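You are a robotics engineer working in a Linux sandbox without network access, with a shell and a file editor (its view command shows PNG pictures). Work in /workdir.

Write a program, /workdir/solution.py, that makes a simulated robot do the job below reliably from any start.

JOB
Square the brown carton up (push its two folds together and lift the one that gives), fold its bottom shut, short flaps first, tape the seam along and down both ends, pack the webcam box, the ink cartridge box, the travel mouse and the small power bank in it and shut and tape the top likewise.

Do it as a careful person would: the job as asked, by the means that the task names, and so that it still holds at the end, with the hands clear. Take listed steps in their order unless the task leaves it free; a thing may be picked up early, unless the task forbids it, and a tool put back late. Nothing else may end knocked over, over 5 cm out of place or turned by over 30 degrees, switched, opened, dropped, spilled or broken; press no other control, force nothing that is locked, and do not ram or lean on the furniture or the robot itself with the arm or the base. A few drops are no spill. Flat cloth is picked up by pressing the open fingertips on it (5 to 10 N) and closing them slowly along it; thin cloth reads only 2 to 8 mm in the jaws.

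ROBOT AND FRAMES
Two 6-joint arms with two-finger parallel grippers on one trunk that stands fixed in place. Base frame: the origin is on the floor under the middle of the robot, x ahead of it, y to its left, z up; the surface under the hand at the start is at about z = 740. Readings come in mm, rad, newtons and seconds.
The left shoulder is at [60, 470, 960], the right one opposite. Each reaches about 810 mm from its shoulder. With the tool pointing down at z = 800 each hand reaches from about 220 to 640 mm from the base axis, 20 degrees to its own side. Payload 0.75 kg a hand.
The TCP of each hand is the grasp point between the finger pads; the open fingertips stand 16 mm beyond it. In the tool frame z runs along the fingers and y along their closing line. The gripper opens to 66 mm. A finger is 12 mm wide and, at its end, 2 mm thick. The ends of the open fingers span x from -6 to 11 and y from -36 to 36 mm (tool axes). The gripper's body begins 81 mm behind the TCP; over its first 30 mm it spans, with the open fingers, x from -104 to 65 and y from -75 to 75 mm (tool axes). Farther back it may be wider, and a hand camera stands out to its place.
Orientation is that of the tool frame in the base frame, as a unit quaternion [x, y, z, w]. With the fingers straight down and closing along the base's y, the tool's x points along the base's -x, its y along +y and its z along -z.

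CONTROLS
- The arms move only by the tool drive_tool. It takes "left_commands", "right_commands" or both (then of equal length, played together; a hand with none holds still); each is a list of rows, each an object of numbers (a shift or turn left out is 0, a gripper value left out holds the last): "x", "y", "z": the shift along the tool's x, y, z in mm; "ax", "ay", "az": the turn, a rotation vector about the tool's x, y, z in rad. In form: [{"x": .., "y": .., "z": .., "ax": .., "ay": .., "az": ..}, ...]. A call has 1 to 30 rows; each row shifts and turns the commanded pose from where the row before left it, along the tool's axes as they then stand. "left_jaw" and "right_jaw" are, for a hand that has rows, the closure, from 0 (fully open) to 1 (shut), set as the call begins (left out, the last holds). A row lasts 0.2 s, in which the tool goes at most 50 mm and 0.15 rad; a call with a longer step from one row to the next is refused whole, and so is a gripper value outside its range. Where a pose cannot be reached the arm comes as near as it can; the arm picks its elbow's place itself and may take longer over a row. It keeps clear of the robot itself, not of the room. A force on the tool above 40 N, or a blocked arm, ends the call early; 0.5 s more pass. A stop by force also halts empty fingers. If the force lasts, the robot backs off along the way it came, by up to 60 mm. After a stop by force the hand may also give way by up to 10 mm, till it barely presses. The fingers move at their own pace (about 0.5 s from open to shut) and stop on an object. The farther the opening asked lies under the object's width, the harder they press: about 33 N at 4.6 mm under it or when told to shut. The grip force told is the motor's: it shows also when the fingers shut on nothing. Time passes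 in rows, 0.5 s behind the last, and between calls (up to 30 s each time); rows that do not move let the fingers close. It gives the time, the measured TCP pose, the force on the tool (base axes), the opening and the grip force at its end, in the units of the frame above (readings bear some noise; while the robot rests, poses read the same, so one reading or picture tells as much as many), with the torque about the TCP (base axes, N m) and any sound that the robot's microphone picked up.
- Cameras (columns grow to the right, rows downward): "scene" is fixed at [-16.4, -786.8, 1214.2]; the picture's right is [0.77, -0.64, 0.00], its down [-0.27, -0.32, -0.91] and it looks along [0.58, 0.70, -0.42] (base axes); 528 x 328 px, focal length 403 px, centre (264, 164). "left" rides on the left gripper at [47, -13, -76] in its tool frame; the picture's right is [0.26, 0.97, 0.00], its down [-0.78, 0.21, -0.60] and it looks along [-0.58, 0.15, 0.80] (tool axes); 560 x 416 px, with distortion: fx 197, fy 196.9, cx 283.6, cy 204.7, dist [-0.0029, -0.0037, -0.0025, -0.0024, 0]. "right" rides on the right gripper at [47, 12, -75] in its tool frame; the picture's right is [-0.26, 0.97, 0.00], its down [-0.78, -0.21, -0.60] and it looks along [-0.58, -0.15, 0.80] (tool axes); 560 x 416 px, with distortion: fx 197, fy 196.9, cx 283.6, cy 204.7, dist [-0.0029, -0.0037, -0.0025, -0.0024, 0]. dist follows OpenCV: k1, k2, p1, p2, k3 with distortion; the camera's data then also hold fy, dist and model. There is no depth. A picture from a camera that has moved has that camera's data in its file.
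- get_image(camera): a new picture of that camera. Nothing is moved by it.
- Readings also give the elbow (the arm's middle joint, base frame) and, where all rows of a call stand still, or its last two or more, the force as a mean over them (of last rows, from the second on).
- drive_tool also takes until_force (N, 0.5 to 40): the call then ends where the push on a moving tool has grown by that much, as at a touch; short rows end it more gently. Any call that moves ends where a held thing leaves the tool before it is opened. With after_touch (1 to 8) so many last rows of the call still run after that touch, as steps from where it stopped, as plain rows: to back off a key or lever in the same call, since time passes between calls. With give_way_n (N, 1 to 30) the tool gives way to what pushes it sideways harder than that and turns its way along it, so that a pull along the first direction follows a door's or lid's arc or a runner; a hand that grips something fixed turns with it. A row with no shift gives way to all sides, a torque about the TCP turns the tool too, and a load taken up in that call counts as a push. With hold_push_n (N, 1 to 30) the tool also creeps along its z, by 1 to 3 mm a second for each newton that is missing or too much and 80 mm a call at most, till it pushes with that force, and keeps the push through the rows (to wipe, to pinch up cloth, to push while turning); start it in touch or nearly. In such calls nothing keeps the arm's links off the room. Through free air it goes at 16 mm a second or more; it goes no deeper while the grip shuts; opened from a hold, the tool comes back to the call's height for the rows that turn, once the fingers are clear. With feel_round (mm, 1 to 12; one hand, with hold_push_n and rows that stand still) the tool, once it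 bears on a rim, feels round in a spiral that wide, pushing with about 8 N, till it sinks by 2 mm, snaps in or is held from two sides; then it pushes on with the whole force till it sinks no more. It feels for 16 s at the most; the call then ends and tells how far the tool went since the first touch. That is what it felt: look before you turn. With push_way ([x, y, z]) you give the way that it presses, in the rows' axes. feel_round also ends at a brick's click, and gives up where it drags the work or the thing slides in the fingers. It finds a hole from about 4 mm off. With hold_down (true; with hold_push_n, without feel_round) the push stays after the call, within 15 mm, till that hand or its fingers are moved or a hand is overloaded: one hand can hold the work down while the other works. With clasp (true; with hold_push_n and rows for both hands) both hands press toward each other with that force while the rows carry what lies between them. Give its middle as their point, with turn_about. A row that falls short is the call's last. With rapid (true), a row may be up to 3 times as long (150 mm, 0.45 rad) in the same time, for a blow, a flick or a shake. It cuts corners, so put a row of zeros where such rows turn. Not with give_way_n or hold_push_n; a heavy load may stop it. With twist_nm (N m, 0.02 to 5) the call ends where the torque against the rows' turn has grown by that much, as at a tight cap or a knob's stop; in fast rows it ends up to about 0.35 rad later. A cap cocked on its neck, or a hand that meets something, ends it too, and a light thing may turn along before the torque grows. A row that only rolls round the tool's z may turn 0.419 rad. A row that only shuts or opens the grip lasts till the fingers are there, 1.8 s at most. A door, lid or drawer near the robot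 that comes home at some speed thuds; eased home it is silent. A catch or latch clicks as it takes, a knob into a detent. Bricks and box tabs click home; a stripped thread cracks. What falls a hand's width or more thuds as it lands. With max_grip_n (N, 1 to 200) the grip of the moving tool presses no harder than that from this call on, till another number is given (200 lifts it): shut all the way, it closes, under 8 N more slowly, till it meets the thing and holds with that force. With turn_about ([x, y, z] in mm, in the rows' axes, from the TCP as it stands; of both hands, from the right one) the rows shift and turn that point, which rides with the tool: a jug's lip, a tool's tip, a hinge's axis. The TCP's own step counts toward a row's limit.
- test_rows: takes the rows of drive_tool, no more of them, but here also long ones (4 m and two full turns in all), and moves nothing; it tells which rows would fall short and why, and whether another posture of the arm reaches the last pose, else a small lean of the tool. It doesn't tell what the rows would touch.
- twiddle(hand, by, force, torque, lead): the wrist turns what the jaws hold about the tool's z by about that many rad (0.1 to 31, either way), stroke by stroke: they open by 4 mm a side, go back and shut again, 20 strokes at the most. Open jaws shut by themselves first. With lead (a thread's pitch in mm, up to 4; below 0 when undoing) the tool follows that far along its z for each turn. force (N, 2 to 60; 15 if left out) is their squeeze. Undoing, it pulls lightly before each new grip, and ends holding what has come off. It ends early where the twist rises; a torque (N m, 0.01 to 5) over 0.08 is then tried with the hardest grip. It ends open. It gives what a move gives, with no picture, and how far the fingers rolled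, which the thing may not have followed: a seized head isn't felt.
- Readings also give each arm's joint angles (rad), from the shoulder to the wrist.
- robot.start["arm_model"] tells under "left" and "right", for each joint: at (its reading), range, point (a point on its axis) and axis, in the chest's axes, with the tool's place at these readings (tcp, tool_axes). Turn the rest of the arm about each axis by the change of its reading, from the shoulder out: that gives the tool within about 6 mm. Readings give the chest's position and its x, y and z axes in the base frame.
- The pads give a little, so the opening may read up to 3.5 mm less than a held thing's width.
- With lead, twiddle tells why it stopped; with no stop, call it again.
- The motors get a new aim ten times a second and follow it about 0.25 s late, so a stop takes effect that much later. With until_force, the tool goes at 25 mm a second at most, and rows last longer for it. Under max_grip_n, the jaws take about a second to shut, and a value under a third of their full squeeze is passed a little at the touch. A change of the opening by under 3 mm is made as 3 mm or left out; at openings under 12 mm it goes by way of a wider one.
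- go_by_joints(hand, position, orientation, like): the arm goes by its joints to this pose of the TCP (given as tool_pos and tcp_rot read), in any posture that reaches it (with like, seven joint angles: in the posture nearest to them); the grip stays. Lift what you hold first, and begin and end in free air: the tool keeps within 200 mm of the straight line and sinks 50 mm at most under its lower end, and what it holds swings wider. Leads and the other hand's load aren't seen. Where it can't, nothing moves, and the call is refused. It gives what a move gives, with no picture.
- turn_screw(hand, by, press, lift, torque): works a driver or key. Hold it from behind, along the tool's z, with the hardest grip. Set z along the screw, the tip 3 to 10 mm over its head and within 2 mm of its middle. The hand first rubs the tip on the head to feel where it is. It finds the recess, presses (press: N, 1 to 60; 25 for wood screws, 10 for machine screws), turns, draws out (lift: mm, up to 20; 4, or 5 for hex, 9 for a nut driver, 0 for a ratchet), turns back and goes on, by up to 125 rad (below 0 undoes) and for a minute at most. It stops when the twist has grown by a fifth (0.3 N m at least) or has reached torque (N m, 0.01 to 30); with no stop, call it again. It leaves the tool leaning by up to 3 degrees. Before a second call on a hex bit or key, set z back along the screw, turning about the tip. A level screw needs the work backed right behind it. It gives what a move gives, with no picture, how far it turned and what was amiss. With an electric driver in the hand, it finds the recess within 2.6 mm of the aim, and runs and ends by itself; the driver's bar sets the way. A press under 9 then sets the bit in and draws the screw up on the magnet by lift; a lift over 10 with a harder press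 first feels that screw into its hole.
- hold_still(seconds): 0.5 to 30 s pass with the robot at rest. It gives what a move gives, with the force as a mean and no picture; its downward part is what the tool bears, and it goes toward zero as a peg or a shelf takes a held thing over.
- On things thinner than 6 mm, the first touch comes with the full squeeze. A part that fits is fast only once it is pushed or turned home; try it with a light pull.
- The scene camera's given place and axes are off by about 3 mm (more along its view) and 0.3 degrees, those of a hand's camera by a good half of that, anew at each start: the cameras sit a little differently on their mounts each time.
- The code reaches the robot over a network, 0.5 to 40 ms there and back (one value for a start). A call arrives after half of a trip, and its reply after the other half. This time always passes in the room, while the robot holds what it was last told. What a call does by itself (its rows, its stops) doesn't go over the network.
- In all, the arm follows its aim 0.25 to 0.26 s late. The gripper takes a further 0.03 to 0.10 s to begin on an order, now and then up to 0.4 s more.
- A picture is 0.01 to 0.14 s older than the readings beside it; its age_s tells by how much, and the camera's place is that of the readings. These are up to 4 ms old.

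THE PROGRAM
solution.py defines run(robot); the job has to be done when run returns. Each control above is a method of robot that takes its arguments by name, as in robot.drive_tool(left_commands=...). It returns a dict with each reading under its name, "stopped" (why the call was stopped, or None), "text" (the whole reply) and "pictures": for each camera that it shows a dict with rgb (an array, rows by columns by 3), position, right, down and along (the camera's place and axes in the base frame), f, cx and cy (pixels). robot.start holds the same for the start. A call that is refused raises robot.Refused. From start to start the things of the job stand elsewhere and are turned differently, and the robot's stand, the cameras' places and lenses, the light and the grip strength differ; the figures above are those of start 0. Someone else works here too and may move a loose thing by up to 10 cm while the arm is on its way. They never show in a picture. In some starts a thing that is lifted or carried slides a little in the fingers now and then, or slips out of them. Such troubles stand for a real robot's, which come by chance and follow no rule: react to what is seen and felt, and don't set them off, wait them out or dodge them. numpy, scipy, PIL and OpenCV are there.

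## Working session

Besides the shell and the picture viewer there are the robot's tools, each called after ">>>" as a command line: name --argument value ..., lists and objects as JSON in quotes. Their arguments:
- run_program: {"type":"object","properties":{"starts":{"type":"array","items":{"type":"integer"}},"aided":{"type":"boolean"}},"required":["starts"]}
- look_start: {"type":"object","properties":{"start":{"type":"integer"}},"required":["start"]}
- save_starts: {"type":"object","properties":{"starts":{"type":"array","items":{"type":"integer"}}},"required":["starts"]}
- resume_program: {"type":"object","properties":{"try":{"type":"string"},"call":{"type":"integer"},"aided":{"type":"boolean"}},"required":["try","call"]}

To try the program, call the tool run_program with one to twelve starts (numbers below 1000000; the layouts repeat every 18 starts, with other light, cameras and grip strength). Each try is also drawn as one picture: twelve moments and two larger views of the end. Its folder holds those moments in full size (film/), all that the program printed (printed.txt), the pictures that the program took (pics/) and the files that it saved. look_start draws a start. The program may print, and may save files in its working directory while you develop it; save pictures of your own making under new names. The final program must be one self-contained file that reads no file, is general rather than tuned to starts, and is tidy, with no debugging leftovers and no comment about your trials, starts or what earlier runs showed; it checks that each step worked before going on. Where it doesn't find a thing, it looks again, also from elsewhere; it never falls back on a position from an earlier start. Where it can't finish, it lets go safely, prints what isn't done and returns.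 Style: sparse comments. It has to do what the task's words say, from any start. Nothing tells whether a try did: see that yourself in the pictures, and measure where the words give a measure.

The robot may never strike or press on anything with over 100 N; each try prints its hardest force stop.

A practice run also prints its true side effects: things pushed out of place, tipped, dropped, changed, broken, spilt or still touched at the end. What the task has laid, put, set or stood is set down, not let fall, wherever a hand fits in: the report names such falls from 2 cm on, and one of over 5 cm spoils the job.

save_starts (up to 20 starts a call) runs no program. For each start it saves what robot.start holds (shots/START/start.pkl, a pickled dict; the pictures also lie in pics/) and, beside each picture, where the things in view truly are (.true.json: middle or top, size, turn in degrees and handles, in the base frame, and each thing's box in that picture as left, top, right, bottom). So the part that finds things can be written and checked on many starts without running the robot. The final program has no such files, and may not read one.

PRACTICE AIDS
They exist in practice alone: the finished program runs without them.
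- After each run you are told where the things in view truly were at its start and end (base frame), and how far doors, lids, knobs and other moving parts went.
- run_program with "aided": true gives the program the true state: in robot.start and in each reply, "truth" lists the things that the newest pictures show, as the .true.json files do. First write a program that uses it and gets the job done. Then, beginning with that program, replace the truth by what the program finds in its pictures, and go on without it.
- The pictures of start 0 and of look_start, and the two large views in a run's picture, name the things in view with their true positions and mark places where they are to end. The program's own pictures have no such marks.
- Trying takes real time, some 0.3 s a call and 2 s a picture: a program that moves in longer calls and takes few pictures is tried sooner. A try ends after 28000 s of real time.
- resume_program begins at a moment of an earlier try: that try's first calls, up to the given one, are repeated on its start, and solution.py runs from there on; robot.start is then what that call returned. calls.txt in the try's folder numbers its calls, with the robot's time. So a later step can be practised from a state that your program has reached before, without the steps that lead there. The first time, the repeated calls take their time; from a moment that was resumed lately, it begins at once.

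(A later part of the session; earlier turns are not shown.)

```bash
cd /workdir; ls src dev; wc -l src/*.py
```

```text
dev:
ba.py
dry.py
dry2.py
e1.py
enh.py
fitk.py
gl.sh
lib0.py
mk.sh
mont.py
off.py
plot.py
show.sh
steps.py
t1.py
t2.py
t3.py
t4.py
t5.py
t6.py
t7.py
t8.py
t9.py
vis.py

src:
build.py
dev.py
e.py
p1_geometry.py
p2_body.py
p3_views.py
p4_shapes.py
p5_steps.py
p6_job.py
    4 src/build.py
   23 src/dev.py
    7 src/e.py
  203 src/p1_geometry.py
  148 src/p2_body.py
  141 src/p3_views.py
  330 src/p4_shapes.py
  669 src/p5_steps.py
   13 src/p6_job.py
 1538 total
```

```bash
cd /workdir; cat src/p1_geometry.py src/p2_body.py
```

```text
"""Makes up a flat carton, tapes its bottom, packs four things into it and tapes its top."""
from dataclasses import dataclass, replace
from itertools import combinations, product

import cv2
import numpy as np
from scipy.spatial import ConvexHull
from scipy.spatial.transform import Rotation

EX, EY, EZ = np.eye(3)
HANDS = ('left', 'right')
TABLE = 740.0


class Setback(Exception):
    """A step went wrong and may be tried again."""


class GiveUp(Exception):
    """The job cannot go on."""


# ---------------------------------------------------------------- geometry
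# Lengths are mm and angles degrees. A pose is a pair (position, rotation matrix).

def vec(*values):
    return np.array(values, float)


def norm(v):
    return float(np.linalg.norm(v))


def unit(v):
    return v / (np.linalg.norm(v, axis=-1, keepdims=True) + 1e-12)


def sin(angle):
    return np.sin(np.radians(angle))


def cos(angle):
    return np.cos(np.radians(angle))


def wrap(angle, period=360):
    return (angle + period / 2) % period - period / 2


def heading(v):
    return float(np.degrees(np.arctan2(v[1], v[0])))


def toward(azimuth):
    return vec(cos(azimuth), sin(azimuth), 0)


def rot(axis, angle=1.0):
    return cv2.Rodrigues(np.radians(np.asarray(axis, float) * angle))[0]


def turn_between(a, b):
    return np.degrees(Rotation.from_matrix(b @ a.T).as_rotvec())


def blend(a, b, share):
    return a[0] + share * (b[0] - a[0]), rot(turn_between(a[1], b[1]), share) @ a[1]


def moved(pose, shift):
    return pose[0] + shift, pose[1]


def placed(points, pose):
    return pose[0] + points @ pose[1].T


def joined(outer, inner):
    return placed(inner[0], outer), outer[1] @ inner[1]


def inverse(pose):
    return -pose[0] @ pose[1], pose[1].T


def frame(z, y):
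    z = unit(z)
    y = unit(y - z * (y @ z))
    return np.c_[np.cross(y, z), y, z]


def tool(azimuth, lean=0, roll=0):
    """Fingers leaning from straight down toward the azimuth."""
    return rot(EZ, azimuth) @ rot(EY, 180 - lean) @ rot(EZ, roll)


TIP, FRONT_OF_TIP, BACK_OF_TIP = (3, 0, 16), (-4, 0, 16), (9, 0, 16)


def on(point, rotation, spot=TIP):
    """The pose that brings a spot of the tool to the point."""
    return point - rotation @ vec(*spot), rotation


def corners(xs, ys, zs):
    return np.array(list(product(xs, ys, zs)), float)


def hand_parts(opening):
    """The gripper as convex lumps in the tool frame."""
    gap = opening / 2
    fingers = [np.r_[corners((-4, 10), (gap, gap + 2), (16,)), corners((-26, 26), (gap, gap + 26), (-43, -72))]
               * (1, side, 1) for side in (1, -1)]
    return fingers + [corners((-30, 30), (-75, 75), (-72, -98)), corners((40, 62), (-22, 22), (-72, -95)),
                      corners((-118, -70), (-21, 21), (-100, -143)), corners((-35, 35), (-35, 35), (-98, -220))]


HAND_POINTS = vec(*(a + share * (b - a) for part in hand_parts(66) for a, b in combinations(part, 2)
                    for share in (0, 0.33, 0.67, 1)))


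def room(points, blocks):
    """How far the points keep from blocks, each a pose and half sizes."""
    return min([(np.abs(placed(points, inverse(pose))) - half).max(axis=1).min() for pose, half in blocks] + [999])


class Arm:
    LOW = vec(-172, -100, 30, -172, 4, -172)
    HIGH = vec(172, 68, 170, 172, 124, 172)
    STIFFNESS = vec(66, 280, 280, 70, 200, 10)
    UPPER, LOWER, HAND, CRANK = 305.9, 300.0, 200.0, 11.23

    def __init__(self, name):
        self.side = 1 if name == 'left' else -1
        self.shoulder = vec(60, 470 * self.side, 960)
        self.offsets = np.zeros(6)
        self.mount = np.zeros(6)

    def chain(self, q):
        """Joint axes, points on them and the tool's pose."""
        upper = rot(EZ, -self.side * q[0])
        lower = upper @ rot(EY, q[1] + q[2])
        rolled = lower @ rot(EZ, -self.side * q[3])
        hand = rolled @ rot(EY, q[4]) @ rot(EZ, -self.side * q[5])
        elbow = self.shoulder + self.UPPER * upper @ rot(EY, q[1] + self.CRANK)[:, 2]
        wrist = elbow + self.LOWER * lower[:, 2]
        axes = [-self.side * EZ, upper[:, 1], upper[:, 1], -self.side * lower[:, 2], rolled[:, 1],
                -self.side * hand[:, 2]]
        points = [self.shoulder, self.shoulder, elbow, wrist, wrist, wrist]
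        return np.array(axes), np.array(points), (wrist + self.HAND * hand[:, 2], hand)

    def pose(self, q):
        return self.chain(q)[2]

    def stretch(self, pose):
        return norm(pose[0] - self.HAND * pose[1][:, 2] - self.shoulder)

    def solve(self, pose):
        wrist = pose[0] - self.HAND * pose[1][:, 2] - self.shoulder
        bend = np.arccos(np.clip((wrist @ wrist - self.UPPER ** 2 - self.LOWER ** 2)
                                 / (2 * self.UPPER * self.LOWER), -1, 1))
        slope = (np.arctan2(norm(wrist[:2]), wrist[2])
                 - np.arctan2(self.LOWER * np.sin(bend), self.UPPER + self.LOWER * np.cos(bend)))
        slope, bend = np.degrees([slope, bend])
        m = (rot(EZ, heading(wrist)) @ rot(EY, slope + bend)).T @ pose[1]
        return vec(-self.side * heading(wrist), slope - self.CRANK, bend + self.CRANK,
                   -self.side * heading(m[:, 2]), np.degrees(np.arccos(np.clip(m[2, 2], -1, 1))),
                   -self.side * heading((-m[2, 0], m[2, 1])))

    def allows(self, q):
        return bool((q > self.LOW).all() and (q < self.HIGH).all())

    def ease(self, pose):
        """Above zero where the arm holds the pose well clear of its limits."""
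        q = self.solve(pose)
        return min(575 - self.stretch(pose), 3 * (64 - q[1]), 2 * (160 - q[2]), 2 * (160 - abs(q[3])), 3 * (q[4] - 15),
                   2 * (162 - abs(q[5])))

    def radial(self, point):
        return heading(point - self.shoulder)

    def touching(self, point):
        """Shut fingers on a point, as upright as the reach lets them be."""
        return max((on(point, tool(self.radial(point), lean), BACK_OF_TIP) for lean in range(15, 51, 5)),
                   key=lambda pose: min(15, self.ease(pose)))

    def gaze(self, target, distance, lean, azimuth=None):
        """The pose in which the hand's camera sees the target past the fingers."""
        azimuth = self.radial(target) if azimuth is None else azimuth
        return on(target - distance * tool(azimuth, lean + 7)[:, 2], tool(azimuth, lean), (47, -13 * self.side, -76))

    def carry(self, pose, q, change):
        """Where something fixed to the tool gets to when the joints change."""
        before, after = self.pose(q), self.pose(q + change)
        turn = after[1] @ before[1].T
        return after[0] + turn @ (pose[0] - before[0]), turn @ pose[1]

    def bearing(self, pose, force, point):
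        """The command under which the soft arm, held at the pose, pushes on the point with the force."""
        q = self.solve(pose)
        axes, points, _ = self.chain(q)
        torques = np.cross(axes, point - points) @ force / 1000
        return self.carry(pose, q, np.degrees(torques / self.STIFFNESS))


# ---------------------------------------------------------------- moving

class Body:
    """Drives the arms to true poses and takes pictures."""

    SAG = vec(0, 0, 5)

    def __init__(self, robot):
        self.robot = robot
        self.reply = robot.start
        self.arms = {hand: Arm(hand) for hand in HANDS}
        self.scene_mount = np.zeros(6)
        self.gains = {camera: np.ones(3) for camera in HANDS + ('scene',)}
        self.aim = {hand: self.reading(hand) for hand in HANDS}
        self.goal = dict(self.aim)
        self.bias = {hand: (np.zeros(3), np.zeros(3)) for hand in HANDS}
        self.load = {hand: np.zeros((0, 3)) for hand in HANDS}
        self.obstacles = []
        self.heard = ''

    def reading(self, hand):
        return vec(*self.reply[hand + '_tool_pos']), Rotation.from_quat(self.reply[hand + '_tcp_rot']).as_matrix()

    def joints(self, hand):
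        return np.degrees(self.reply[hand + '_joint angles'])[[0, 1, 3, 4, 5, 6]]

    def opening(self, hand):
        return self.reply[hand + '_opening']

    def pose(self, hand):
        arm = self.arms[hand]
        return arm.carry(self.reading(hand), self.joints(hand), arm.offsets)

    def command_for(self, hand, pose):
        arm = self.arms[hand]
        position, rotation = arm.carry(pose, arm.solve(pose), -arm.offsets)
        return position + self.bias[hand][0], rot(self.bias[hand][1]) @ rotation

    def play(self, tracks, rest=0, **options):
        """Sends the hands along lists of commanded poses, one row for each."""
        rows = {}
        for hand, track in tracks.items():
            steps = [np.r_[a[1].T @ (b[0] - a[0]), np.radians(a[1].T @ turn_between(a[1], b[1]))]
                     for a, b in zip([self.aim[hand]] + track, track)] + [np.zeros(6)] * rest
            rows[hand] = [dict(zip(('x', 'y', 'z', 'ax', 'ay', 'az'), map(float, step))) for step in steps]
        for first in range(0, max(map(len, rows.values())), 30):
            self.reply = self.robot.drive_tool(**{hand + '_commands': rows[hand][first:first + 30] for hand in rows},
                                               **options)
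            self.heard += ' '.join(line for line in self.reply['text'].splitlines() if 'heard' in line)
            if self.reply['stopped'] or 'out of reach' in self.reply['text']:
                for hand in tracks:
                    self.aim[hand], self.goal[hand] = self.reading(hand), self.pose(hand)
                raise Setback(self.reply['stopped'] or 'a pose was out of reach')
        for hand, track in tracks.items():
            self.aim[hand] = track[-1] if track else self.aim[hand]

    def go(self, step=30, rest=0, **ways):
        """Moves hands along straight lines through poses; further arguments go to the drive."""
        paths = {hand: ways.pop(hand) for hand in HANDS if hand in ways}
        paths = {hand: path if isinstance(path, list) else [path] for hand, path in paths.items()}
        tracks = {hand: [self.aim[hand]] for hand in paths}
        for poses in zip(*paths.values()):
            legs = {hand: (tracks[hand][-1], self.command_for(hand, pose)) for hand, pose in zip(paths, poses)}
            count = max(max(norm(b[0] - a[0]) / step, norm(turn_between(a[1], b[1])) / 7) for a, b in legs.values())
            done = 0
            while done < 0.9999:
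                share = min(1 / np.ceil(count + 1e-6), 1 - done)
                for _ in range(4):
                    ahead = {hand: blend(*legs[hand], done + share) for hand in legs}
                    swing = max(np.abs(wrap(self.arms[hand].solve(ahead[hand])
                                            - self.arms[hand].solve(tracks[hand][-1]))).max() for hand in legs)
                    if swing < 11:
                        break
                    share /= 2
                else:
                    share *= 2
                done += share
                for hand in legs:
                    tracks[hand].append(ahead[hand])
        self.play({hand: track[1:] for hand, track in tracks.items()}, rest, **ways)
        self.goal.update({hand: path[-1] for hand, path in paths.items()})

    def settle(self, *hands, within=2.5):
        """Takes up what the soft joints leave of the way."""
        for _ in range(2):
            off = []
            for hand in hands:
                (position, rotation), goal = self.pose(hand), self.goal[hand]
                if within < norm(goal[0] - position) < 45:
                    shift, turn = self.bias[hand]
                    self.bias[hand] = shift + goal[0] - position, turn + turn_between(rotation, goal[1])
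                    off.append(hand)
            if off:
                self.go(rest=1, **{hand: self.goal[hand] for hand in off})

    def lift(self, height, *hands):
        self.go(step=25, **{hand: moved(self.pose(hand), height * EZ) for hand in hands})

    def clearance(self, hand, pose):
        points = placed(np.r_[HAND_POINTS, self.load[hand]], pose)
        return min(points[:, 2].min() - TABLE - 55, room(points, self.obstacles))

    def swing(self, hand, pose):
        """A way by the joints, arched as far as it takes to keep clear."""
        arm = self.arms[hand]
        start, end = arm.solve(self.aim[hand]), arm.solve(self.command_for(hand, pose))
        if not arm.allows(end):
            raise Setback('a pose is out of reach')
        shares = np.linspace(0, 1, 25)[:, None]
        needed = min(35, *(self.clearance(hand, arm.pose(q)) - 2 for q in (start, end)))
        best = None
        for arch in (0, 6, 12, 20, 30):
            way = start + shares * (end - start) - arch * np.sin(np.pi * shares) ** 0.7 * vec(0, 1, 0, 0, 0, 0)
            gap = min(self.clearance(hand, arm.pose(q)) for q in way)
            if best is None or gap > best[0]:
                best = gap, way
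            if gap >= needed:
                break
        return best[1]

    def travel(self, step=38, rest=2, **ways):
        """Takes hands through free air to poses."""
        poses = {hand: ways.pop(hand) for hand in HANDS if hand in ways}
        routes, count = {}, 1
        for hand, pose in poses.items():
            self.bias[hand] = self.SAG, np.zeros(3)
            way = self.swing(hand, pose)
            stops = [self.arms[hand].pose(q) for q in way]
            costs = np.cumsum([0] + [max(norm(b[0] - a[0]) / step, norm(turn_between(a[1], b[1])) / 7.5,
                                         np.abs(change).max() / 10, 1e-6)
                                     for a, b, change in zip(stops, stops[1:], np.diff(way, axis=0))])
            routes[hand] = way, costs / costs[-1]
            count = max(count, int(costs[-1]) + 2)
        shares = np.linspace(0, 1, count + 1)[1:]
        self.play({hand: [self.arms[hand].pose(vec(*(np.interp(share, costs, joint) for joint in way.T)))
                          for share in shares] for hand, (way, costs) in routes.items()}, rest, **ways)
        self.goal.update(poses)

    def grip(self, hand, width, force=200):
        self.play({hand: []}, 6 if width == 0 else 3, max_grip_n=force, **{hand + '_jaw': 1 - width / 66})

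    def wait(self, seconds):
        self.reply = self.robot.hold_still(seconds=seconds)

    def look(self, *cameras):
        return [View(self, camera, self.robot.get_image(camera=camera)['pictures'][camera]) for camera in cameras]
```

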